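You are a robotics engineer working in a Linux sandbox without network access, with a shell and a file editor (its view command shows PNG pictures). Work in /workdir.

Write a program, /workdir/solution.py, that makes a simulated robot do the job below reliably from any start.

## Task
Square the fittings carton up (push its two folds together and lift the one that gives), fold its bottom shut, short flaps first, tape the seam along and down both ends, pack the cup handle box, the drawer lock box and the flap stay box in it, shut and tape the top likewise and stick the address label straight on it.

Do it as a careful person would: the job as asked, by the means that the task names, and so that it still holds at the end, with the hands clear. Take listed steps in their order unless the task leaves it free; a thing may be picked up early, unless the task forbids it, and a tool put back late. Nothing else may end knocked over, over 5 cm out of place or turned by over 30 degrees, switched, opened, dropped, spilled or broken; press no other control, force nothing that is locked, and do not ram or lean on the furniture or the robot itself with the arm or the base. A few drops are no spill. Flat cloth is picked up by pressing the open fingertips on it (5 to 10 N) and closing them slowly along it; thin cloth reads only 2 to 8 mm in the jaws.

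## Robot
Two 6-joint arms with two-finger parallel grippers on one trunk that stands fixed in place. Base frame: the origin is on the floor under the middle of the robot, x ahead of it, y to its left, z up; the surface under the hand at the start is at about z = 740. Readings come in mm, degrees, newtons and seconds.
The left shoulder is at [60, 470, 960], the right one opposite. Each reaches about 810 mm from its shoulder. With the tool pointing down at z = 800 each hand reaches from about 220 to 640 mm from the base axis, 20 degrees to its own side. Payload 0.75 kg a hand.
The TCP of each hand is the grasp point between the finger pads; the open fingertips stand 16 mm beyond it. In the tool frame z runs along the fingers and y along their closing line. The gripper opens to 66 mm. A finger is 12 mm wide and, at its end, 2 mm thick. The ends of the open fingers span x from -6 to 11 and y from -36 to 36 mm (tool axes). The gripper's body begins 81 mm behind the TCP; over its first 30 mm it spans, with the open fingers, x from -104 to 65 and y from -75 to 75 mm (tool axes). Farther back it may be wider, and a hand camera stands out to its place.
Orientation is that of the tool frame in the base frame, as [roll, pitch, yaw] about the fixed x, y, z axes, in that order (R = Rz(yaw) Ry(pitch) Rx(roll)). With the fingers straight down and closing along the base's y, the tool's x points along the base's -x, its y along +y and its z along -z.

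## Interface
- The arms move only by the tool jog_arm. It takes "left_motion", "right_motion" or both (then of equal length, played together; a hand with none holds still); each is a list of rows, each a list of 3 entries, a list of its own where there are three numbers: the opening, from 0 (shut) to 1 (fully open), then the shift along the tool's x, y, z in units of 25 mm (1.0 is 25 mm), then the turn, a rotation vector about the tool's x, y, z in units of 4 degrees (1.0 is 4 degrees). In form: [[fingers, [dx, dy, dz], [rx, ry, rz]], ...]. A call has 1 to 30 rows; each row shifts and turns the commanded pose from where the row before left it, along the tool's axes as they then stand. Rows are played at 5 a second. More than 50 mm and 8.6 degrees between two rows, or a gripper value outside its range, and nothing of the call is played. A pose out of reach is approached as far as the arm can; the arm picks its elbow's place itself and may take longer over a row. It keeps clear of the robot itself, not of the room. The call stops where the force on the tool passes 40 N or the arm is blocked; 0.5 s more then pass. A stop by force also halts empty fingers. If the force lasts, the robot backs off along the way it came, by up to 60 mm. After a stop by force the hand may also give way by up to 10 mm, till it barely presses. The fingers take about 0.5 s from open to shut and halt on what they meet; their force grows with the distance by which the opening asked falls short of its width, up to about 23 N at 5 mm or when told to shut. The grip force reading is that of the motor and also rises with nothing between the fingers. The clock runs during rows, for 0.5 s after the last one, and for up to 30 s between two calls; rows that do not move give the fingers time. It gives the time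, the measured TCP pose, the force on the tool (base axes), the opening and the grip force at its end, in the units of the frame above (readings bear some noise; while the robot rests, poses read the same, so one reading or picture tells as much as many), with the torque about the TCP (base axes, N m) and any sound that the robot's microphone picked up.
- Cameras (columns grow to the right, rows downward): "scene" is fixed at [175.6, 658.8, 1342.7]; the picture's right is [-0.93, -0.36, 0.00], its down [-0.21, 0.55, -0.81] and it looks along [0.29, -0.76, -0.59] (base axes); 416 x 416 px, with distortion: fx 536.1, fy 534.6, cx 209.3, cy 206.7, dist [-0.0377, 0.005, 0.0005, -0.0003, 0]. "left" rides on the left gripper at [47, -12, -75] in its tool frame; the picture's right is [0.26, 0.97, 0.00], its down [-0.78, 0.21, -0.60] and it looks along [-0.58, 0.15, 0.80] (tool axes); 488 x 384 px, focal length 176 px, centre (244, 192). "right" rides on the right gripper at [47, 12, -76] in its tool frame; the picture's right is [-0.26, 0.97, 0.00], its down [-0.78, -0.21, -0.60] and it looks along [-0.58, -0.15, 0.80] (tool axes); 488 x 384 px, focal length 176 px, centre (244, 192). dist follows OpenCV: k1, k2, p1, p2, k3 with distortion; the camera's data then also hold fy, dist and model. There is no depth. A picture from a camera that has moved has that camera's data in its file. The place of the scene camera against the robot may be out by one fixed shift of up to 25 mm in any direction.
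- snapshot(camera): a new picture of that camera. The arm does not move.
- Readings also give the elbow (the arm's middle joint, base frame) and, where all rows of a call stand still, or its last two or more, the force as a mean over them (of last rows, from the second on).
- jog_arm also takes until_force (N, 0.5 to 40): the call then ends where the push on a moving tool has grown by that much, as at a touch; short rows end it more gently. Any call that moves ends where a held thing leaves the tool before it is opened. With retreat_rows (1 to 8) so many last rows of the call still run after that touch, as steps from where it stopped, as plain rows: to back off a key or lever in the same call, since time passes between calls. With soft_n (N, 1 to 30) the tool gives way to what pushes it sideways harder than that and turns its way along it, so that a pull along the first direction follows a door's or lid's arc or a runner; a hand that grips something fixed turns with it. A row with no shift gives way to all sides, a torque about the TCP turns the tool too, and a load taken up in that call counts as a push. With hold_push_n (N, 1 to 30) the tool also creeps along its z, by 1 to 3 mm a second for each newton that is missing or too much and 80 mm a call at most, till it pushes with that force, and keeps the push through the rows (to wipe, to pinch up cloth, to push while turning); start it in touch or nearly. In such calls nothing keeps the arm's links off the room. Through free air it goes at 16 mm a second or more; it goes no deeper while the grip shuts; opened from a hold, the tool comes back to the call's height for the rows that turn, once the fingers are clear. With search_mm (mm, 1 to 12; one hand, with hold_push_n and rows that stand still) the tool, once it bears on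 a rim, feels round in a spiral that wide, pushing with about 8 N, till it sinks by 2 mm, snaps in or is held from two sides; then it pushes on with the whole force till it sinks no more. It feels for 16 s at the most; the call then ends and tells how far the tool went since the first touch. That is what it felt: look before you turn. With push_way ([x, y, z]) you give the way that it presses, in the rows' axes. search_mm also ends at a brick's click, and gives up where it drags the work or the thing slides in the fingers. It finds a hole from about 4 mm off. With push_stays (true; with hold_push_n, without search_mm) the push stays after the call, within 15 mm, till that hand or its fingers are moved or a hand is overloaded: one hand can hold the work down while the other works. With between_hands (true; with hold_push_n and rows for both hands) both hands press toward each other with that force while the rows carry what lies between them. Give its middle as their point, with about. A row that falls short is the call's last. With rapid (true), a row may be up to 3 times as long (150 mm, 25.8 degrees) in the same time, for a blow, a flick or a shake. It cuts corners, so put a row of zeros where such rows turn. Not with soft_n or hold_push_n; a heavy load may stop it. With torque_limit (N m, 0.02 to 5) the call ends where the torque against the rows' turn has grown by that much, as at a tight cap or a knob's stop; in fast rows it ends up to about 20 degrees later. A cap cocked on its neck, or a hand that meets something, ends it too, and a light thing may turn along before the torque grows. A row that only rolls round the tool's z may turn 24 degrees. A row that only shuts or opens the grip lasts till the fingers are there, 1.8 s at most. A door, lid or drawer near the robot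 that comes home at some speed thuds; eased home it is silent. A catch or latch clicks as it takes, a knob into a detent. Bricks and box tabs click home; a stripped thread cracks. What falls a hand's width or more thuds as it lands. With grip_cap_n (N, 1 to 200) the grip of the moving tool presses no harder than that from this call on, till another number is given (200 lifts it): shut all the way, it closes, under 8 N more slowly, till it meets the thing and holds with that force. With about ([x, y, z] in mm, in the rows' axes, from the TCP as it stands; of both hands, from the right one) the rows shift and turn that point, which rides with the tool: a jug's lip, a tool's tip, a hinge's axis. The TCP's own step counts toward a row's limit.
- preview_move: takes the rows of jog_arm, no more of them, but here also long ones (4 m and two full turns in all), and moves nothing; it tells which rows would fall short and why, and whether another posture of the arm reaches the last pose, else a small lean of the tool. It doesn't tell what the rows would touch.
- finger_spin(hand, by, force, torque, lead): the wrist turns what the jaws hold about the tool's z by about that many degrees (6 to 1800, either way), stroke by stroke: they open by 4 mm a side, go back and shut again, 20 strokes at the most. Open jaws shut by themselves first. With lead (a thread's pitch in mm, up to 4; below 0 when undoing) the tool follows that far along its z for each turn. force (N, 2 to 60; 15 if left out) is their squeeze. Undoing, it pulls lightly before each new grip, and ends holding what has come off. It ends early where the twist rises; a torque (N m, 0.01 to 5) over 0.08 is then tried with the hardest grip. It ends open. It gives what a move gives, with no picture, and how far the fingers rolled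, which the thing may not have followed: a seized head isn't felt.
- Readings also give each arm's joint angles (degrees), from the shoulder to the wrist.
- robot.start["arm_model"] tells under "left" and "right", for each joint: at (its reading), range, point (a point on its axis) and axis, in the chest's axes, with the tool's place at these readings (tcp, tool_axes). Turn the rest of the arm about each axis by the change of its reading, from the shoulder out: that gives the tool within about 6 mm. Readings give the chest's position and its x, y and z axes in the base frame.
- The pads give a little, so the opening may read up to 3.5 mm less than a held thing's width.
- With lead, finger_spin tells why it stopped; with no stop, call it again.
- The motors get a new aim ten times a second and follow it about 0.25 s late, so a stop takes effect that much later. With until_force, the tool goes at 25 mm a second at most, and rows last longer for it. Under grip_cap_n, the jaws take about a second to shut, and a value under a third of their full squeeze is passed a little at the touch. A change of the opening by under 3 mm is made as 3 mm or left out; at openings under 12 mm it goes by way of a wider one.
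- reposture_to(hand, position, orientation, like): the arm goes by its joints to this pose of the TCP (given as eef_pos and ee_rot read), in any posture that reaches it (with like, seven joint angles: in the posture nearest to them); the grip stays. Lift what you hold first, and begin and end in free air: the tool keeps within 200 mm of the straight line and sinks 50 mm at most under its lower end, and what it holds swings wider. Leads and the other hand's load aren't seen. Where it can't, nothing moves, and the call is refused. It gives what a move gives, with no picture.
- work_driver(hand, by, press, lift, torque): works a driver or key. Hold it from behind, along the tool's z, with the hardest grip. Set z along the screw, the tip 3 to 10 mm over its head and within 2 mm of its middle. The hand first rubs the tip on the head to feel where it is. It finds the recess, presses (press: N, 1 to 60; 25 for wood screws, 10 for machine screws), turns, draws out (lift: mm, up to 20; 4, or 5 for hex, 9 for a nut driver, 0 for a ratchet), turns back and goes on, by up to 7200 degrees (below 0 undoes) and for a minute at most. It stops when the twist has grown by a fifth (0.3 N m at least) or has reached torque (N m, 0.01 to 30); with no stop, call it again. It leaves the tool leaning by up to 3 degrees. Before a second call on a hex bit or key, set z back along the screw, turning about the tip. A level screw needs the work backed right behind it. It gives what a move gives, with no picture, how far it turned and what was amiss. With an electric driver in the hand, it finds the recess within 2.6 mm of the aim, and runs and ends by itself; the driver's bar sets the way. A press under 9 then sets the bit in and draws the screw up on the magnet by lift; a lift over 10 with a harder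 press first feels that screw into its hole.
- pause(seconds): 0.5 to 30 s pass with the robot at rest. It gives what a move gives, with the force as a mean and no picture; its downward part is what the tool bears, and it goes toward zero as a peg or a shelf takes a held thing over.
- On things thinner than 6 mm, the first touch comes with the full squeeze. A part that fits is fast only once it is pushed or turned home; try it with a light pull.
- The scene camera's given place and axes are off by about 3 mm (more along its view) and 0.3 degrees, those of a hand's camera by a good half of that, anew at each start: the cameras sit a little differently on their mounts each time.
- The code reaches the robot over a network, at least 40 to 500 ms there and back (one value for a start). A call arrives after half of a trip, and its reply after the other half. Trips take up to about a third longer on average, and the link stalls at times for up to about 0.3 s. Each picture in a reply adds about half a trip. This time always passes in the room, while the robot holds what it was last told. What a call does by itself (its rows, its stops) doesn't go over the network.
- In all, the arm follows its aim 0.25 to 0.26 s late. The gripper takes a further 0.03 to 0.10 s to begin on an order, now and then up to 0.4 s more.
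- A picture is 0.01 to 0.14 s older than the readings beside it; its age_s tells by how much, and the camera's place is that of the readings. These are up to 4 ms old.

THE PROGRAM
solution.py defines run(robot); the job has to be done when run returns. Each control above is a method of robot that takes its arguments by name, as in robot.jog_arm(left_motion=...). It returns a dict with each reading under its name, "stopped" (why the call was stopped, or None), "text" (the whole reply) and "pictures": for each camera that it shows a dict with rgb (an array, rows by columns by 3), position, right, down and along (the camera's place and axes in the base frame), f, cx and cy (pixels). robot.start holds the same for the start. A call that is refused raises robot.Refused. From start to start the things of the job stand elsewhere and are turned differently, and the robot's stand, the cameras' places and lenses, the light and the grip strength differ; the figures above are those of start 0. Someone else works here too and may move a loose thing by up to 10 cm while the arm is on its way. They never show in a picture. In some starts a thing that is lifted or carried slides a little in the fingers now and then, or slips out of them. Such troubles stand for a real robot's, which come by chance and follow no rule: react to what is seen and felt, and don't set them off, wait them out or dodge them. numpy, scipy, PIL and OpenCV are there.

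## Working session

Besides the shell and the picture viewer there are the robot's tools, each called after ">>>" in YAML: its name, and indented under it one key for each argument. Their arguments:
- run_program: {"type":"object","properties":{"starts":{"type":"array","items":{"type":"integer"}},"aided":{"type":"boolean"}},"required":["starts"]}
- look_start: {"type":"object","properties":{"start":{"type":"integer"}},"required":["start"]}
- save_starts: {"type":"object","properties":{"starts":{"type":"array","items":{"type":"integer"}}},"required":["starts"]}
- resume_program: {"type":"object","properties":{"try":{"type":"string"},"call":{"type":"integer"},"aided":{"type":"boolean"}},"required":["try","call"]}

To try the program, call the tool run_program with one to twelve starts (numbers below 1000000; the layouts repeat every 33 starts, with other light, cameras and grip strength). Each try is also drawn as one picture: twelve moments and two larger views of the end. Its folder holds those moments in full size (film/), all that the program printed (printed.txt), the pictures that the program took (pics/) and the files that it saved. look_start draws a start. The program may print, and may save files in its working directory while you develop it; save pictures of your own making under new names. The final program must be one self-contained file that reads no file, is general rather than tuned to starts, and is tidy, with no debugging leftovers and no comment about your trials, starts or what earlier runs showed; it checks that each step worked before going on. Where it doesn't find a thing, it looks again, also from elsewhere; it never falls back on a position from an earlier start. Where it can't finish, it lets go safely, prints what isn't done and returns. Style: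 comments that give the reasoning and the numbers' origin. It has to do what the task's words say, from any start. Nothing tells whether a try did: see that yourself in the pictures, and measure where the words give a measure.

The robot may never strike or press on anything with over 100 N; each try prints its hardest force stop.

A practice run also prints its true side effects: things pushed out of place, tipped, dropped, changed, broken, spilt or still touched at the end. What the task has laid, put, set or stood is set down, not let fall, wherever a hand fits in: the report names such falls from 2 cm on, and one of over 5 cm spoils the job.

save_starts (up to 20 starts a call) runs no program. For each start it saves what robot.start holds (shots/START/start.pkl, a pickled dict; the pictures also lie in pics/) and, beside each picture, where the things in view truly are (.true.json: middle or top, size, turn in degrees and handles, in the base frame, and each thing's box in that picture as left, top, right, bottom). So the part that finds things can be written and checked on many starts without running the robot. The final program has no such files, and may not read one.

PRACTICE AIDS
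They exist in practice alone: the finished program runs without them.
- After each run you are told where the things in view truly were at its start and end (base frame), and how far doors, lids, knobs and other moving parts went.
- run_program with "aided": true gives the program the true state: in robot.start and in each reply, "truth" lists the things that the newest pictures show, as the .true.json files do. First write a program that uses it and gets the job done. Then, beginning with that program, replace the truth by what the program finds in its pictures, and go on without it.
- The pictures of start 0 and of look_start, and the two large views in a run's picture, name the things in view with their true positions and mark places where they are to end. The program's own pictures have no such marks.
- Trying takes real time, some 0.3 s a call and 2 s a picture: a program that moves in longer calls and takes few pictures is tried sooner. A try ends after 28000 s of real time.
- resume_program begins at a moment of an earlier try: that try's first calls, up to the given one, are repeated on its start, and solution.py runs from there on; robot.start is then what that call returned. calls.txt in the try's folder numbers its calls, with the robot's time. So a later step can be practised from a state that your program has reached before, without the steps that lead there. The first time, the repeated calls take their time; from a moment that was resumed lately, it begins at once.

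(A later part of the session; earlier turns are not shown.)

View /workdir/tmp/a.png

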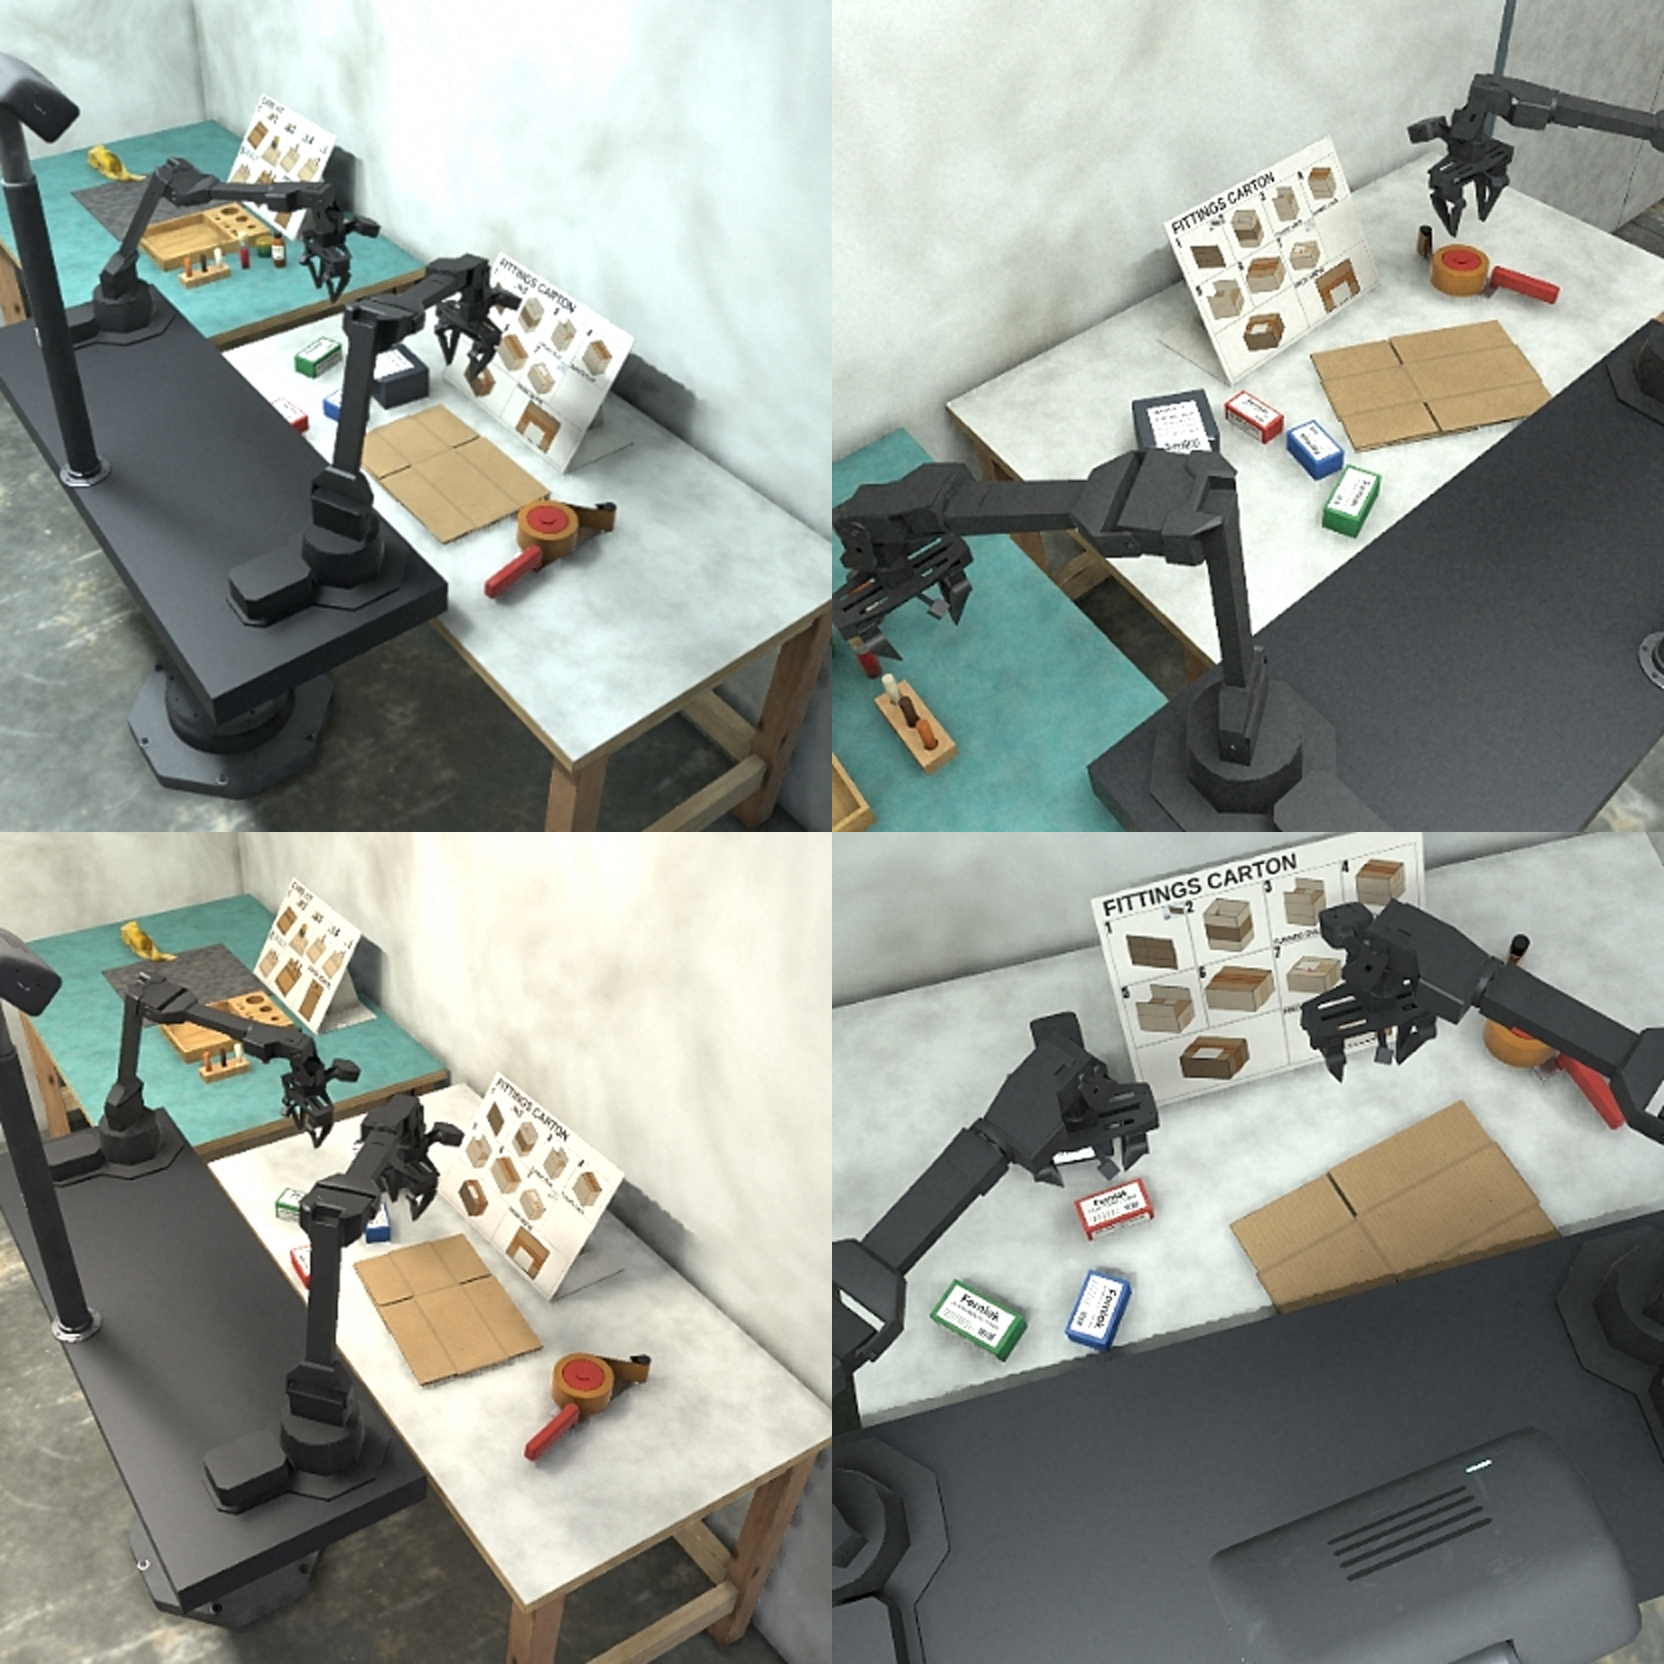

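```bash
cd /workdir; cat > solution.py <<'E'
import numpy as np, time, os, sys
from scipy.spatial.transform import Rotation as Rot
def R_of(rpy): return Rot.from_euler('xyz',rpy,degrees=True).as_matrix()
def frame(z,x):
    z=np.array(z,float); z/=np.linalg.norm(z); x=np.array(x,float); x-=z*(x@z); x/=np.linalg.norm(x)
    return np.column_stack([x,np.cross(z,x),z])
def run(robot):
    print(os.getcwd(), os.listdir('.'), os.path.exists('/workdir/shots'), sys.version)
    st=robot.start
    cmd={h:(np.array(st[h+'_eef_pos']),R_of(st[h+'_ee_rot'])) for h in('left','right')}
    def go(h,p,R,g=1.0):
        p0,R0=cmd[h]; p=np.array(p,float)
        rv=Rot.from_matrix(R0.T@R).as_rotvec()
        n=int(max(1,np.ceil(np.linalg.norm(p-p0)/30),np.ceil(np.degrees(np.linalg.norm(rv))/7)))
        rows=[]
        for i in range(n):
            Ri=R0@Rot.from_rotvec(rv*i/n).as_matrix()
            rows.append([g,list(Ri.T@(p-p0)/n/25),list(np.degrees(rv)/n/4)])
        rows+=[[g,[0,0,0],[0,0,0]]]*2
        for k in range(0,len(rows),30):
            t=time.time()
            r=robot.jog_arm(**{h+'_motion':rows[k:k+30]})
            print('call',time.time()-t,list(r['pictures']),r['stopped'])
        cmd[h]=(p,R)
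        print('cmd',p,Rot.from_matrix(R).as_euler('xyz',degrees=True).round(1),'got',r[h+'_eef_pos'],r[h+'_ee_rot'],r[h+'_wrist_force'])
        return r
    r=go('right',[420,-230,1000],frame([0,0,-1],[-1,0,0]))
    print(r['text']); print(r.keys())
    print(r.get('truth'))
    r=go('right',[560,-230,950],frame([0.3,0,-1],[-1,0,0]))
    robot.snapshot(camera='right')
    r=go('right',[600,-330,900],frame([0.3,0,-1],[-1,0,0]))
    robot.snapshot(camera='right')
    r=go('right',[600,-130,900],frame([0.3,0,-1],[-1,0,0]))
    robot.snapshot(camera='right')
    r=go('right',[450,-560,950],frame([-0.3,0,-1],[-1,0,0]))
    robot.snapshot(camera='right')
    r=go('right',[480,-560,840],frame([-0.3,0,-1],[-1,0,0]))
    robot.snapshot(camera='right')
    r=go('right',[480,-660,830],frame([0,0,-1],[0,-1,0]))
    r=robot.snapshot(camera='right')
    print(r['text'])
    r=robot.preview_move(right_motion=[[1,[0,0,-20],[0,0,0]],[1,[-20,0,0],[0,0,0]]])
    print(r['text'],r.keys())
    r=robot.pause(seconds=1.0)
    print(r['text'],r.keys())
E
```

```text
(no output)
```

>>> run_program:
  starts: [27]
  aided: true

```text
start 27: the program ran to its end; ended at 20 s after 15 calls; force stops 0; side effects: none; picture: runs/004_start27/film.png
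truly, at the start (base frame, mm): fittings carton middle [380.0, -155.0, 742.0], turned -90.0 degrees; cup handle box middle [277.0, 168.0, 761.0], turned 119.0 degrees; fittings carton inside top [335.0, -155.0, 818.0], turned -90.0 degrees; drawer lock box middle [398.0, 225.0, 760.0], turned -78.0 degrees; flap stay box middle [404.0, 70.0, 757.0], turned -167.0 degrees; address label middle [505.0, 140.0, 815.0], turned -90.0 degrees; fittings carton back wall middle [380.0, -305.0, 751.0], turned to 178.0 degrees (shut 90.0, open 0.0); fittings carton back bottom flap middle [291.0, -305.0, 751.0], turned to 0.0 degrees (shut 90.0, open 0.0); fittings carton left wall middle [380.0, -120.0, 748.0], turned to 2.0 degrees (shut 90.0, open 0.0); fittings carton front bottom flap middle [291.0, -155.0, 742.0], turned to 0.0 degrees (shut 90.0, open 0.0); fittings carton left bottom flap middle [295.0, -120.0, 748.0], turned to 0.0 degrees (shut 90.0, open 0.0); fittings carton back top flap middle [469.0, -305.0, 751.0], turned to 0.0 degrees (shut 90.0, open 0.0); fittings carton front top flap middle [469.0, -155.0, 742.0], turned to 0.0 degrees (shut 90.0, open 0.0); fittings carton left top flap middle [465.0, -120.0, 748.0], turned to 0.0 degrees (shut 90.0, open 0.0); label feeder middle [531.0, 140.0, 777.0], turned -90.0 degrees; leaflet middle [739.0, -230.0, 873.0], turned -90.0 degrees
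truly, at the end (base frame, mm): fittings carton middle [380.0, -155.0, 742.0], turned -90.0 degrees; cup handle box middle [277.0, 168.0, 761.0], turned 119.0 degrees; fittings carton inside top [335.0, -155.0, 818.0], turned -90.0 degrees; drawer lock box middle [398.0, 225.0, 760.0], turned -78.0 degrees; flap stay box middle [404.0, 70.0, 757.0], turned -167.0 degrees; address label middle [505.0, 140.0, 815.0], turned -90.0 degrees; red tape gun middle [404.0, -566.0, 769.0], turned 10.0 degrees; fittings carton right top flap middle [465.0, -340.0, 744.0], turned to -0.0 degrees (shut 90.0, open 0.0); fittings carton back top flap middle [469.0, -305.0, 751.0], turned to 0.0 degrees (shut 90.0, open 0.0); fittings carton back wall middle [380.0, -305.0, 751.0], turned to 178.0 degrees (shut 90.0, open 0.0); label feeder middle [531.0, 140.0, 777.0], turned -90.0 degrees; fittings carton left bottom flap middle [295.0, -120.0, 748.0], turned to 0.0 degrees (shut 90.0, open 0.0); fittings carton back bottom flap middle [291.0, -305.0, 751.0], turned to 0.0 degrees (shut 90.0, open 0.0); fittings carton left wall middle [380.0, -120.0, 748.0], turned to 2.0 degrees (shut 90.0, open 0.0); fittings carton front bottom flap middle [291.0, -155.0, 742.0], turned to 0.0 degrees (shut 90.0, open 0.0); fittings carton left top flap middle [465.0, -120.0, 748.0], turned to 0.0 degrees (shut 90.0, open 0.0)
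truly, parts that move: fittings carton back wall turns from 90 (shut) to 0 (open) degrees: 178 at the start, 178 to 178 on the way, 178 at the end; fittings carton back bottom flap turns from 90 (shut) to 0 (open) degrees: 0 at the start, 0 to 0 on the way, 0 at the end; fittings carton left wall turns from 90 (shut) to 0 (open) degrees: 2 at the start, 2 to 2 on the way, 2 at the end; fittings carton front bottom flap turns from 90 (shut) to 0 (open) degrees: 0 at the start, 0 to 0 on the way, 0 at the end; fittings carton left bottom flap turns from 90 (shut) to 0 (open) degrees: 0 at the start, 0 to 0 on the way, 0 at the end; fittings carton back top flap turns from 90 (shut) to 0 (open) degrees: 0 at the start, 0 to 0 on the way, 0 at the end; fittings carton front top flap turns from 90 (shut) to 0 (open) degrees: 0 at the start, 0 to 0 on the way, 0 at the end; fittings carton left top flap turns from 90 (shut) to 0 (open) degrees: 0 at the start, 0 to 0 on the way, 0 at the end
93.0, 265.0], 'yaw': -90.0, 'tilt': 0, 'foot_top_z': [740.0, 1005.0]}, {'name': 'label feeder', 'centre': [531.0, 140.0, 777.0], 'size': [120.0, 118.0, 75.0], 'yaw': -90.0, 'tilt': 0, 'foot_top_z': [740.0, 815.0]}]
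call 0.6527667045593262 [] None
cmd [ 560. -230.  950.] [180.   16.7 180. ] got [557.2, -229.2, 950.1] [179.9, 16.1, -180.0] [-3.8, -1.1, -1.0]
call 0.6043558120727539 [] None
cmd [ 600. -330.  900.] [180.   16.7 180. ] got [601.1, -328.8, 904.4] [179.5, 16.8, 179.7] [1.2, 0.2, 0.0]
call 0.7686676979064941 [] None
cmd [ 600. -130.  900.] [180.   16.7 180. ] got [599.6, -128.7, 900.5] [179.9, 16.5, -179.7] [-1.0, -1.4, 0.4]
call 1.3483035564422607 [] None
cmd [ 450. -560.  950.] [180.  -16.7 180. ] got [448.2, -558.1, 942.4] [178.7, -17.7, 180.0] [-1.7, 0.3, -1.0]
call 0.5578486919403076 [] None
cmd [ 480. -560.  840.] [180.  -16.7 180. ] got [477.0, -558.1, 838.4] [178.9, -17.3, -179.8] [-3.4, 0.9, 1.1]
call 1.1954796314239502 [] None
cmd [ 480. -660.  830.] [180.   0. -90.] got [478.7, -655.2, 819.9] [179.3, 1.2, -90.0] [1.7, -0.5, -1.6]
taken
right hand would fall short: row 1, 2 (row 1: joint 5 at its end (1 is at the shoulder); short by 177.0 mm and 0.0 degrees; no clear posture reaches the last pose from here) dict_keys(['stopped', 'text', 'right hand would fall short', 'truth', 'pictures'])
clock: 19.7
left_eef_pos: [264.9, 116.0, 1065.7]
left_ee_rot: [179.0, -0.3, 179.8]
left_wrist_force: [0.6, 0.3, -0.4]
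left_mean force: [-0.04, 0.33, 0.05]
left_torque: [-0.05, 0.02, 0.02]
left_opening: 65.9
left_gripper_force: 0.1
left_joint angles: [60.0, 10.5, 0.0, 75.4, -0.2, 95.2, 59.8]
left_elbow: [117.0, 372.1, 1244.0]
right_eef_pos: [478.6, -655.2, 820.1]
right_ee_rot: [179.3, 1.2, -90.0]
right_wrist_force: [1.4, -0.8, -1.4]
right_mean force: [1.95, -1.0, -1.08]
right_torque: [-0.03, -0.02, 0.01]
right_opening: 65.9
right_gripper_force: 0.0
right_joint angles: [-24.2, 32.1, 0.0, 90.8, 0.9, 58.2, -114.7]
right_elbow: [251.1, -556.2, 1183.0]
chest position: [0.0, 0.0, 959.9]
chest axes: [[1.0, 0.0, 0.0], [0.0, 1.0, 0.0], [0.0, 0.0, 1.0]] dict_keys(['stopped', 'text', 'clock', 'left_eef_pos', 'left_ee_rot', 'left_wrist_force', 'left_mean force', 'left_torque', 'left_opening', 'left_gripper_force', 'left_joint angles', 'left_elbow', 'right_eef_pos', 'right_ee_rot', 'right_wrist_force', 'right_mean force', 'right_torque', 'right_opening', 'right_gripper_force', 'right_joint angles', 'right_elbow', 'chest position', 'chest axes', 'truth', 'pictures'])
```

```bash
cd /workdir; ls runs/004_start27 runs/004_start27/pics; cat runs/004_start27/calls.txt | cut -c1-200; head -c 1800 runs/004_start27/printed.txt
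cat > mont.py <<'E'
import sys,cv2,numpy as np
# usage: mont.py out scale cols files...
out,sc,cols=sys.argv[1],float(sys.argv[2]),int(sys.argv[3]); fs=sys.argv[4:]
ims=[]
for f in fs:
    a=cv2.imread(f); a=cv2.resize(a,None,fx=sc,fy=sc,interpolation=cv2.INTER_CUBIC if sc>1 else cv2.INTER_AREA)
    cv2.putText(a,f.split('/')[-1][:-4],(4,14),0,0.5,(0,255,255),1); ims.append(a)
H=max(a.shape[0] for a in ims); W=max(a.shape[1] for a in ims)
rows=(len(ims)+cols-1)//cols
M=np.zeros((rows*H,cols*W,3),np.uint8)
for i,a in enumerate(ims): M[i//cols*H:i//cols*H+a.shape[0],i%cols*W:i%cols*W+a.shape[1]]=a
cv2.imwrite(out,M)
E
python3 mont.py tmp/a.png 2 2 $(ls runs/004_start27/pics/*right.png | tail -6)
```

```text
runs/004_start27:
calls.txt
film
film.png
pics
printed.txt
solution.py

runs/004_start27/pics:
000_left.json
000_left.png
000_right.json
000_right.png
000_scene.json
000_scene.png
003_right.json
003_right.png
006_right.json
006_right.png
008_right.json
008_right.png
011_right.json
011_right.png
013_right.json
013_right.png
016_right.json
016_right.png
1 1.6 s jog_arm
2 3.5 s jog_arm
3 3.6 s snapshot
4 5.4 s jog_arm
5 5.4 s snapshot
6 7.9 s jog_arm
7 8.0 s snapshot
8 12.3 s jog_arm
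9 12.4 s snapshot
10 14.2 s jog_arm
11 14.2 s snapshot
12 18.0 s jog_arm
13 18.1 s snapshot
14 18.1 s preview_move
15 19.7 s pause
/workdir/runs/004_start27 ['.link', 'solution.py', 'printed.txt', 'pics'] True 3.13.15 (main, Aug  5 2026, 12:25:43) [GCC 15.3.0]
call 0.5221278667449951 [] None
cmd [ 420. -230. 1000.] [180.   0. 180.] got [416.7, -230.3, 1000.2] [-179.8, -0.2, 179.8] [-2.2, -3.3, -0.8]
clock: 1.6
left_eef_pos: [265.1, 116.0, 1065.7]
left_ee_rot: [179.1, -0.3, 179.8]
left_wrist_force: [-0.3, 0.5, 0.7]
left_mean force: [0.02, 0.38, 0.07]
left_torque: [-0.09, -0.01, -0.04]
left_opening: 65.9
left_gripper_force: 0.0
left_joint angles: [60.0, 10.5, 0.0, 75.4, -0.1, 95.1, 59.8]
left_elbow: [117.0, 372.1, 1244.0]
right_eef_pos: [416.7, -230.3, 1000.2]
right_ee_rot: [-179.8, -0.2, 179.8]
right_wrist_force: [-2.2, -3.3, -0.8]
right_mean force: [-2.9, -1.81, -0.67]
right_torque: [-0.07, 0.09, -0.02]
right_opening: 65.9
right_gripper_force: 0.1
right_joint angles: [33.9, 14.5, 0.0, 82.3, 0.0, 83.5, 34.1]
right_elbow: [170.0, -396.1, 1235.9]
right joints allow a turn about the tool's z of: [140.0, -200.0]
chest position: [0.0, 0.0, 959.9]
chest axes: [[1.0, 0.0, 0.0], [0.0, 1.0, 0.0], [0.0, 0.0, 1.0]]
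dict_keys(['stopped', 'text', 'clock', 'left_eef_pos', 'left_ee_rot', 'left_wrist_force', 'left_mean force', 'left_torque', 'left_opening', 'left_gripper_force', 'left_joint angles', 'left_elbow', 'right_eef_pos', 'right_ee_rot', 'right_wrist_force', 'right_mean force', 'right_torque', 'right_opening', 'right_gripper_force', 'right_joint angles', 'right_elbow', "right joints allow a turn about the tool's z of", 'chest position', 'chest axes', 'truth', 'pictures'])
[{'name': 'fittings carton', 'centre': [380.0, -155.0, 742.0], 'size': [220.0, 101.0, 4.0], 'yaw': -90.0, 'tilt': 0, 'foot_top_z': [740.0, 743.0]}, {'name': 'cup handle box', 'centre': [277.0, 168.0, 761.0], 'size': [100.0, 55.0, 42.0], 'y
```

View /workdir/tmp/a.png

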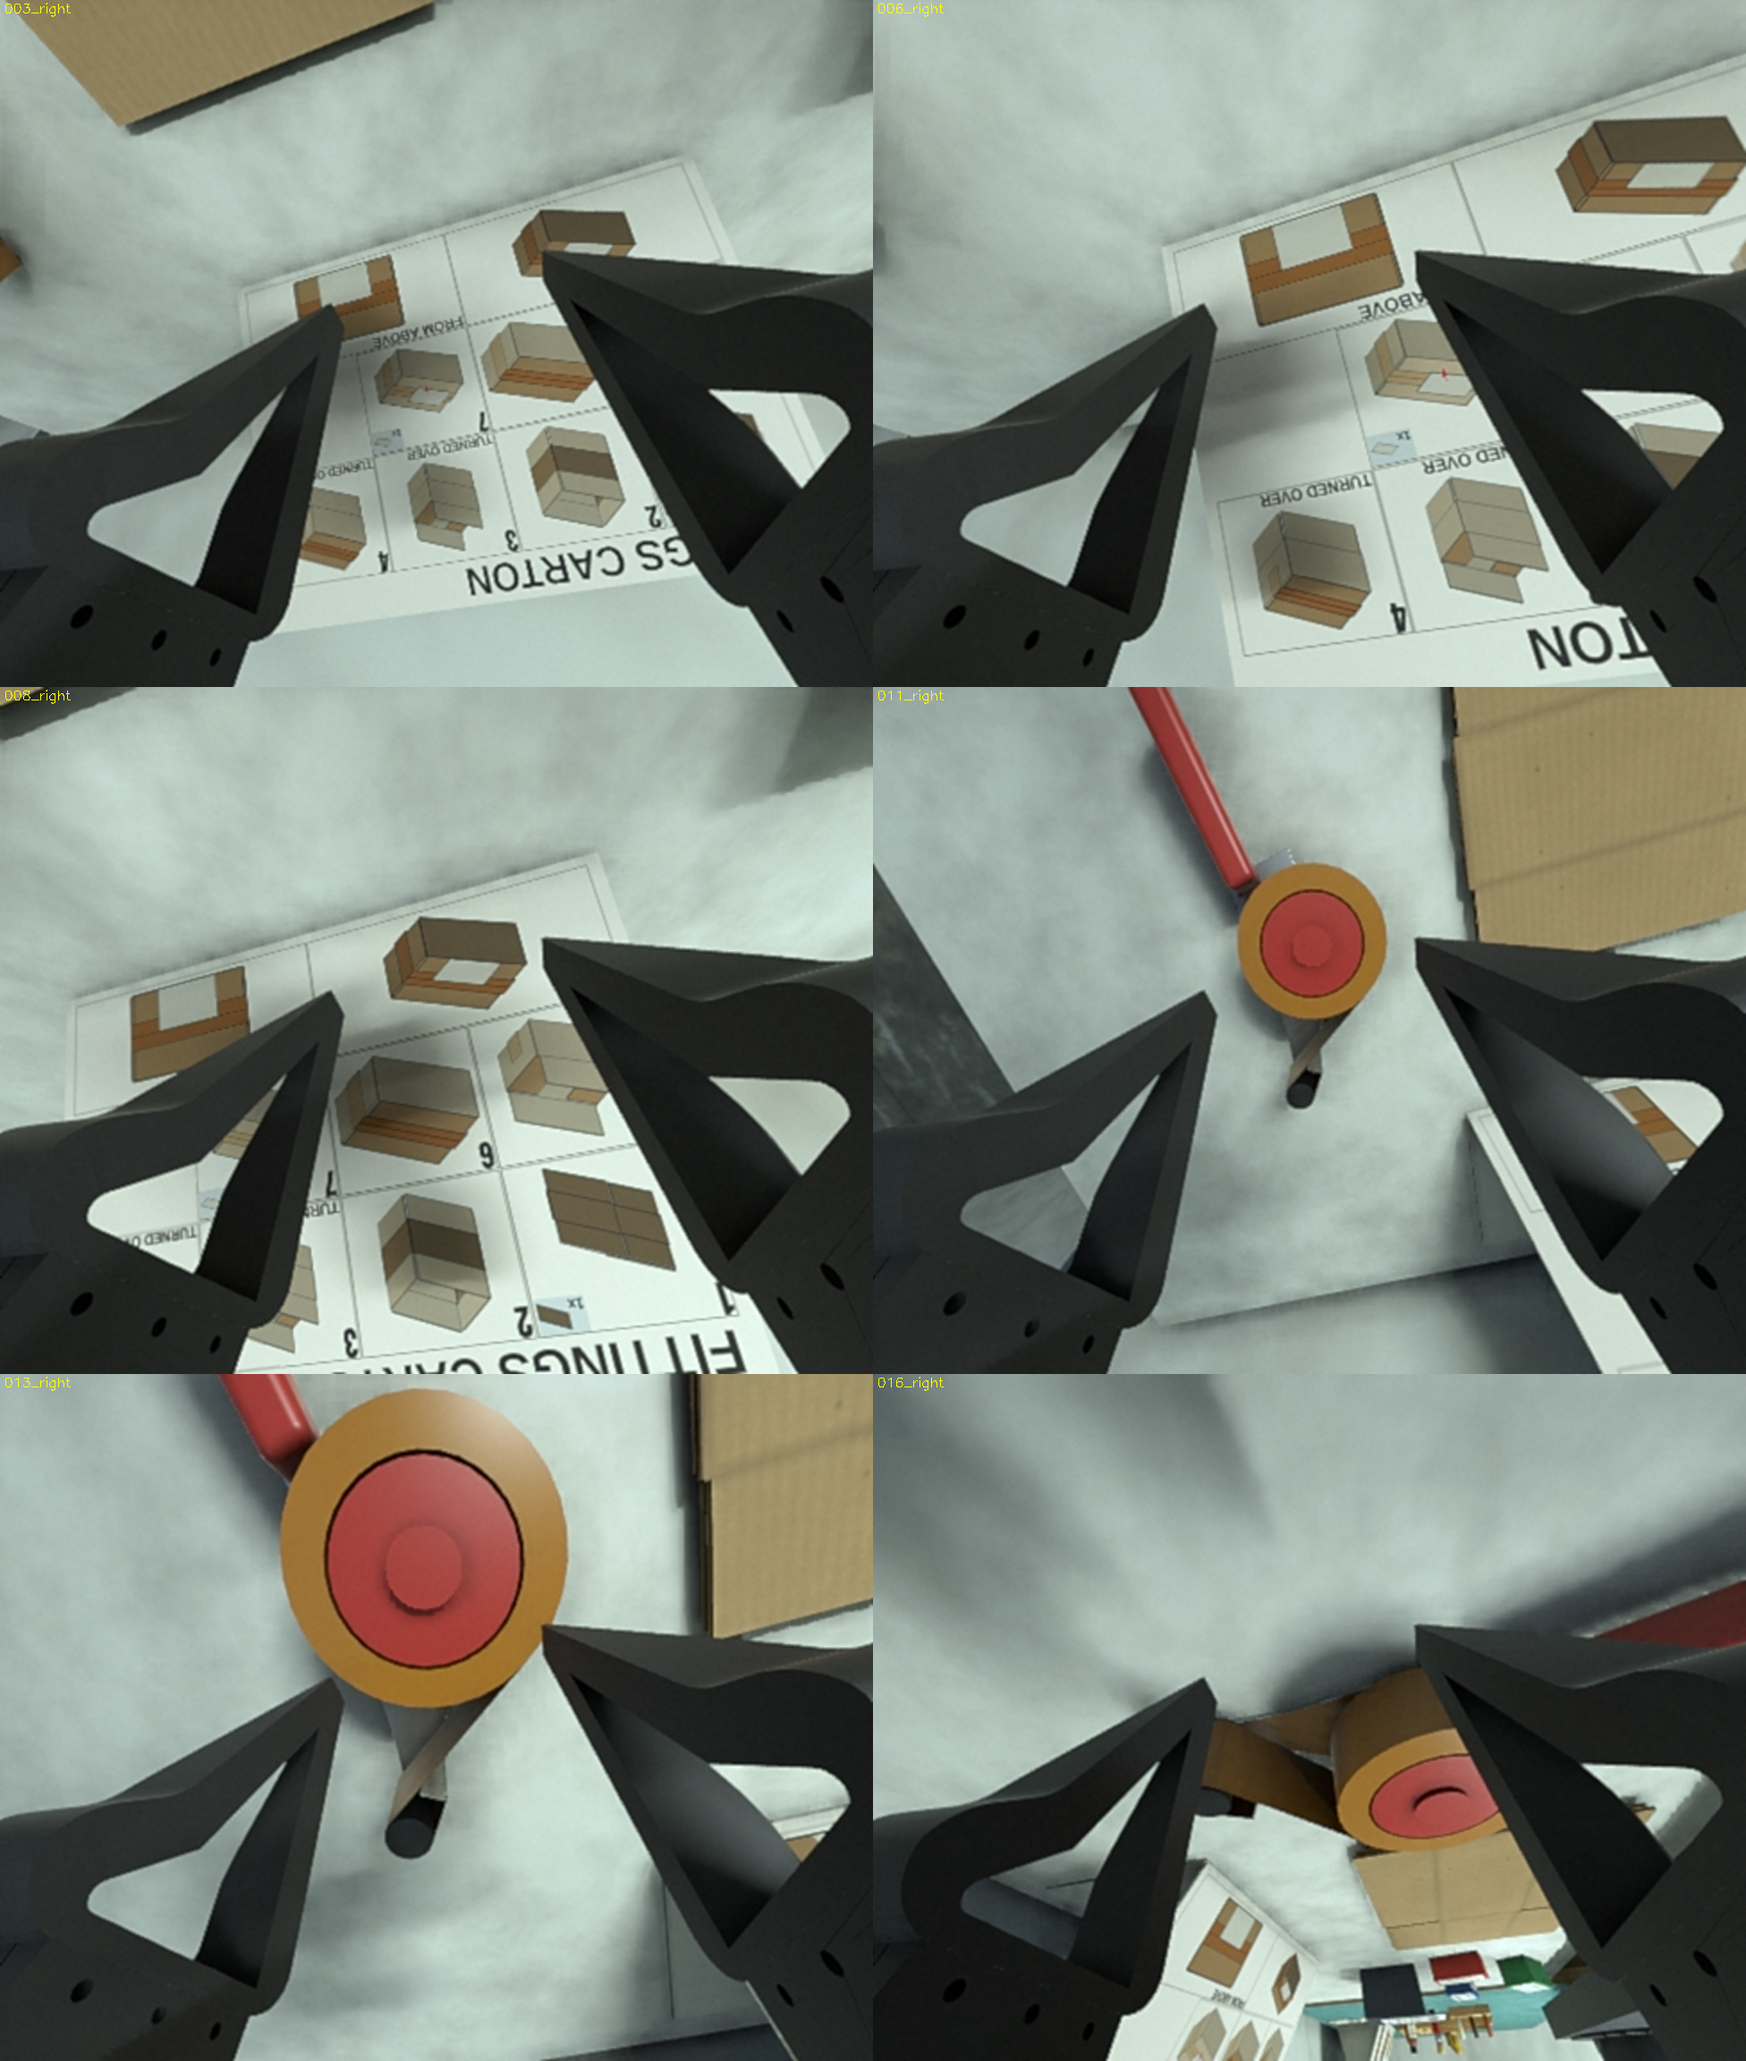

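```bash
cd /workdir
cat > lib.py <<'E'
import numpy as np, pickle, os, time
from scipy.spatial.transform import Rotation as Rot
np.set_printoptions(precision=2,suppress=True,linewidth=150)
HANDS=('left','right')
SH={'left':np.array([60,470,960.]),'right':np.array([60,-470,960.])}
SG={'left':-1,'right':1}
def unit(v): v=np.asarray(v,float); return v/np.linalg.norm(v)
def R_of(rpy): return Rot.from_euler('xyz',rpy,degrees=True).as_matrix()
def rot(axis,deg): return Rot.from_rotvec(unit(axis)*np.radians(deg)).as_matrix()
X,Y,Z=np.eye(3)
def frame(z,x=None,y=None):
    z=unit(z)
    if x is None: x=np.cross(y,z)
    x=np.array(x,float); x=unit(x-z*(x@z))
    return np.column_stack([x,np.cross(z,x),z])
def rx(a): c,s=np.cos(a),np.sin(a); return np.array([[1,0,0],[0,c,-s],[0,s,c]])
def ry(a): c,s=np.cos(a),np.sin(a); return np.array([[c,0,s],[0,1,0],[-s,0,c]])
def rz(a): c,s=np.cos(a),np.sin(a); return np.array([[c,-s,0],[s,c,0],[0,0,1]])
LO=np.array([-175,-104,2,-175,-105,-175.]); HI=np.array([175,70,178,175,126,175.])
def fk(h,q,full=False):
    q=np.radians(q); s=SG[h]
    R1=rz(s*q[0]); R2=R1@ry(q[1]); el=SH[h]+R2@np.array([60,0,300.])
    R3=R2@ry(q[2]); w=el+R3[:,2]*300
    R4=R3@rz(s*q[3]); R5=R4@ry(q[4]); R6=R5@rz(s*q[5]); p=w+R6[:,2]*199.7
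    if full: return p,R6,[SH[h],SH[h],el,el,w,w],[s*Z,R1[:,1],R2[:,1],s*R3[:,2],R4[:,1],s*R5[:,2]]
    return p,R6
def ik(h,p,R,near=None):
    s=SG[h]; w=np.asarray(p)-R[:,2]*199.7-SH[h]
    az=np.arctan2(w[1],w[0]); r=np.hypot(w[0],w[1]); d=np.hypot(r,w[2]); a=np.hypot(60,300)
    if d>a+300-0.01: return None
    q2=np.arctan2(r,w[2])-np.arccos((a*a+d*d-300**2)/(2*a*d))-np.arctan2(60,300)
    q3=np.pi-np.arccos((a*a+300**2-d*d)/(2*a*300))+np.arctan2(60,300)
    M=(rz(az)@ry(q2+q3)).T@R
    best=None
    for sg in (1,-1):
        q5=sg*np.arccos(np.clip(M[2,2],-1,1)); q4=np.arctan2(sg*M[1,2],sg*M[0,2]); q6=np.arctan2(sg*M[2,1],-sg*M[2,0])
        q=np.degrees([s*az,q2,q3,s*q4,q5,s*q6])
        c=np.abs(q-near).sum() if near is not None else abs(q[3])
        if best is None or c<best[0]: best=(c,q)
    return best[1]
def margin(q): return -99 if q is None else min((q-LO).min(),(HI-q).min())
def q_of(r,h): q=r[h+'_joint angles']; return np.array(q[:2]+q[3:])
def interp(a,b,t):
    return (a[0]+(b[0]-a[0])*t, a[1]@Rot.from_rotvec(Rot.from_matrix(a[1].T@b[1]).as_rotvec()*t).as_matrix())
class Bot:
    def __init__(s,robot,src=None,call=None):
        s.robot=robot; s.r=robot.start; s.log=[]; s.pics=[]
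        if src:
            L=pickle.load(open(f'/workdir/runs/{src}/log.pkl','rb'))
            s.log=L[:call]; e=s.log[-1]; s.cmd=dict(e['cmd']); s.g=dict(e['g']); s.mem=e['mem']
            s.r=[x['r'] for x in s.log if 'clock' in x['r'] and 'left_eef_pos' in x['r']][-1]
        else:
            s.cmd={h:s.pose(h) for h in HANDS}; s.g={h:1.0 for h in HANDS}; s.mem={}
        s.truth={t['name']:t for t in robot.start.get('truth',[])}
    def pose(s,h): return np.array(s.r[h+'_eef_pos']),R_of(s.r[h+'_ee_rot'])
    def call(s,name,**k):
        r=getattr(s.robot,name)(**k)
        if 'left_eef_pos' in r: s.r=r
        for t in r.get('truth',[]): s.truth[t['name']]=t
        return r
    def rec(s,name,r):
        s.log.append(dict(name=name,cmd=dict(s.cmd),g=dict(s.g),mem=dict(s.mem),r={k:v for k,v in r.items() if k!='pictures'}))
        pickle.dump(s.log,open('log.pkl','wb'))
    def snap(s,cam,tag=''):
        import cv2
        r=s.call('snapshot',camera=cam); s.rec('snapshot',r); p=r['pictures'][cam]
        n=len(s.log); os.makedirs('my',exist_ok=True)
        cv2.imwrite(f'my/{n:03d}_{cam}{tag}.png',p['rgb'][:,:,::-1])
        pickle.dump(dict(pic=p,cam=cam,r={k:v for k,v in s.r.items() if k!='pictures'},truth=r.get('truth'),cmd=dict(s.cmd)),open(f'my/{n:03d}_{cam}{tag}.pkl','wb'))
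        return p
    def move(s,left=None,right=None,v=30,w=7,hold=1,say=True,**opt):
        """each a list of (p,R,g) waypoints (g may be None); lists are played together"""
        W={'left':left,'right':right}; W={h:([x] if isinstance(x,tuple) else x) for h,x in W.items() if x is not None}
        m=max(len(x) for x in W.values()); seq={h:[] for h in W}; cur={h:s.cmd[h] for h in W}; g={h:s.g[h] for h in W}
        for i in range(m):
            n=1; tg={}
            for h in W:
                wp=W[h][min(i,len(W[h])-1)]; tg[h]=(np.array(cur[h][0] if wp[0] is None else wp[0],float),cur[h][1] if wp[1] is None else wp[1])
                if len(wp)>2 and wp[2] is not None: g[h]=wp[2]
                n=max(n,int(np.ceil(np.linalg.norm(tg[h][0]-cur[h][0])/v)),int(np.ceil(np.degrees(Rot.from_matrix(cur[h][1].T@tg[h][1]).magnitude())/w)))
            for h in W:
                seq[h]+=[interp(cur[h],tg[h],(k+1)/n)+(g[h],) for k in range(n)]; cur[h]=tg[h]
        for h in W: seq[h]+=[seq[h][-1]]*hold
        for h in W:
            q=q_of(s.r,h); worst=99
            for p,R,_ in seq[h]:
                q2=ik(h,p,R,q)
                if q2 is None: worst=-99; continue
                worst=min(worst,margin(q2)); q=q2
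            if worst<1: print('  !! reach',h,round(worst),q)
        N=len(next(iter(seq.values())))
        for k in range(0,N,30):
            a={}
            for h in W:
                rows=[]; p0,R0=s.cmd[h]
                for p,R,gg in seq[h][k:k+30]:
                    rows.append([float(gg),(R0.T@(p-p0)/25).tolist(),(Rot.from_matrix(R0.T@R).as_rotvec(degrees=True)/4).tolist()]); p0,R0=p,R
                a[h+'_motion']=rows; s.cmd[h]=(p0,R0); s.g[h]=gg
            r=s.call('jog_arm',**a,**opt)
            if r['stopped']:
                print('  STOP',r['stopped'])
                for h in W: s.cmd[h]=s.pose(h)
            extra=[k for k in r if not any(k.startswith(x) for x in ('left_','right_','chest','clock','text','stopped','truth','pictures','left joints','right joints'))]
            if extra: print('  ',{k:r[k] for k in extra})
            s.rec('jog',r)
            if r['stopped']: break
        if say:
            print(f"#{len(s.log)} t={r['clock']}",' | '.join(f"{h[0]} {s.cmd[h][0].round()} err {(s.pose(h)[0]-s.cmd[h][0]).round(1)} a{np.degrees(Rot.from_matrix(s.pose(h)[1]@s.cmd[h][1].T).magnitude()):.1f} F {np.round(r.get(h+'_mean force',r[h+'_wrist_force']))} o {r[h+'_opening']}" for h in W))
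        return r
    def pause(s,t):
        r=s.call('pause',seconds=t); s.rec('pause',r); return r
    def show(s):
        o=[]
        for t in s.r.get('truth',[]):
            n=t['name']
            if 'now' in t: o.append(n.replace('fittings carton ','').replace(' flap','').replace('bottom','B').replace('top','T')+'=%g'%t['now'])
            elif n in('fittings carton','red tape gun'): o.append(f"{n[-6:]} {t['centre']} yaw {t['yaw']} tilt {t['tilt']}")
        print('   truth:','; '.join(o))
E
python3 - <<'E'
import sys; sys.path.insert(0,'/workdir')
from lib import *
for s in range(0,8):
    d=pickle.load(open(f'/workdir/shots/{s}/start.pkl','rb'))
    for h in HANDS:
        q=q_of(d,h); p,R=fk(h,q); R0=R_of(d[h+'_ee_rot'])
        print(h,(p-d[h+'_eef_pos']).round(1),np.degrees(Rot.from_matrix(R.T@R0).magnitude()).round(2),(ik(h,p,R)-q).round(2), R0.T@(d['pictures'][h]['position']-d[h+'_eef_pos']), R0.T@d['pictures'][h]['along']*100,d['pictures'][h]['f'])
E
cat > solution.py <<'E'
import sys; sys.path.insert(0,'/workdir')
from lib import *
def run(robot):
    b=Bot(robot); rng=np.random.default_rng(1)
    C=np.array([380,-230,745.])
    b.move(left=([300,250,1050],frame(-Z,-X)))
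    for h in ('right','left'):
        n=0
        while n<22:
            az=rng.uniform(0,360); el=rng.uniform(40,90); d=rng.uniform(230,330)
            v=np.array([np.cos(np.radians(az))*np.cos(np.radians(el)),np.sin(np.radians(az))*np.cos(np.radians(el)),np.sin(np.radians(el))])
            cam=C+v*d
            # tool z points about 45 degrees past the target so that the carton is in the upper half of the picture
            roll=rng.uniform(0,360)
            Rc=frame(-v,[np.cos(np.radians(roll)),np.sin(np.radians(roll)),0])
            R=Rc@rot(Y,48)
            p=cam-R@np.array([47,12*SG[h],-75])
            q=ik(h,p,R)
            if margin(q)<8 or abs(q[4])<20 or abs(q[3])>100 or abs(q[5])>130 or p[2]<880 or R[2,2]>-0.2: continue
            pts=[p+R@np.array([x,y,z]) for x in(-130,65) for y in(-75,75) for z in(16,-200)]
            if max(x[0] for x in pts)>640 or min(x[2] for x in pts)<800 or min(x[0] for x in pts)<170: continue
            ok=True; qq=q_of(b.r,h)
            for t in np.linspace(0,1,15):
                q2=ik(h,*interp(b.cmd[h],(p,R),t),qq)
                if margin(q2)<3 or np.abs(q2-qq).max()>25: ok=False;break
                qq=q2
            if not ok: continue
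            b.move(**{h:(p,R)},hold=2); b.snap(h); n+=1
        if h=='right': b.move(right=([380,-520,1050],frame(-Z,-X)))
E
```

```text
left [-0.1 -0.6  0.2] 0.13 [ 0.  0. -0. -0.  0.  0.] [ 46.72 -12.3  -76.37] [-57.61  15.23  80.31] 176.1
right [0.2 0.5 0.1] 0.14 [-0. -0.  0.  0.  0.  0.] [ 46.37  12.48 -76.05] [-57.61 -15.21  80.3 ] 176.1
left [ 0.3 -0.7 -0.2] 0.1 [ 0.  0. -0.  0.  0.  0.] [ 46.88 -13.13 -76.44] [-57.82  15.2   80.16] 176.1
right [-0.   0.5  0.2] 0.1 [ 0.  0.  0.  0. -0.  0.] [ 47.04  11.51 -76.26] [-57.87 -15.41  80.08] 176.1
left [ 0.6 -0.2 -0. ] 0.05 [ 0. -0.  0. -0. -0.  0.] [ 47.42 -12.63 -76.25] [-57.79  15.19  80.18] 176.1
right [0.1 0.8 0.5] 0.13 [ 0. -0. -0. -0.  0. -0.] [ 48.19  12.53 -76.11] [-57.84 -15.4   80.11] 176.1
left [ 0.2 -0.2 -0.4] 0.04 [ 0. -0.  0. -0. -0.  0.] [ 47.   -12.46 -75.89] [-57.76  15.24  80.21] 176.1
right [ 0.6  0.2 -0.1] 0.11 [-0.  0.  0.  0.  0. -0.] [ 46.24  12.38 -75.83] [-57.62 -15.35  80.28] 176.1
left [ 0.  -0.5  0.3] 0.12 [ 0. -0.  0. -0.  0.  0.] [ 47.45 -12.43 -76.26] [-57.76  15.29  80.18] 176.1
right [ 0.2 -0.1 -0.2] 0.11 [ 0.  0. -0. -0.  0.  0.] [ 48.12  12.4  -76.29] [-57.72 -15.28  80.22] 176.1
left [ 0.2 -0.  -0.8] 0.12 [-0. -0.  0.  0.  0. -0.] [ 46.63 -12.17 -76.59] [-57.67  15.32  80.24] 176.1
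right [ 0.6 -0.3  0.3] 0.05 [-0. -0. -0.  0.  0. -0.] [ 45.92  12.19 -76.18] [-57.73 -15.22  80.22] 176.1
left [-0.2 -0.1  0.2] 0.13 [ 0. -0. -0.  0.  0.  0.] [ 46.86 -12.29 -76.42] [-57.59  15.36  80.3 ] 176.1
right [ 0.1  0.1 -0.1] 0.08 [ 0.  0. -0. -0.  0.  0.] [ 46.19  13.08 -75.99] [-57.73 -15.35  80.19] 176.1
left [-0.1 -0.3  0.3] 0.11 [ 0. -0.  0.  0.  0.  0.] [ 46.9  -12.38 -76.47] [-57.61  15.23  80.3 ] 176.1
right [ 0.1  0.4 -0.5] 0.19 [ 0.  0. -0.  0.  0.  0.] [ 45.95  12.48 -76.33] [-57.73 -15.36  80.19] 176.1
```

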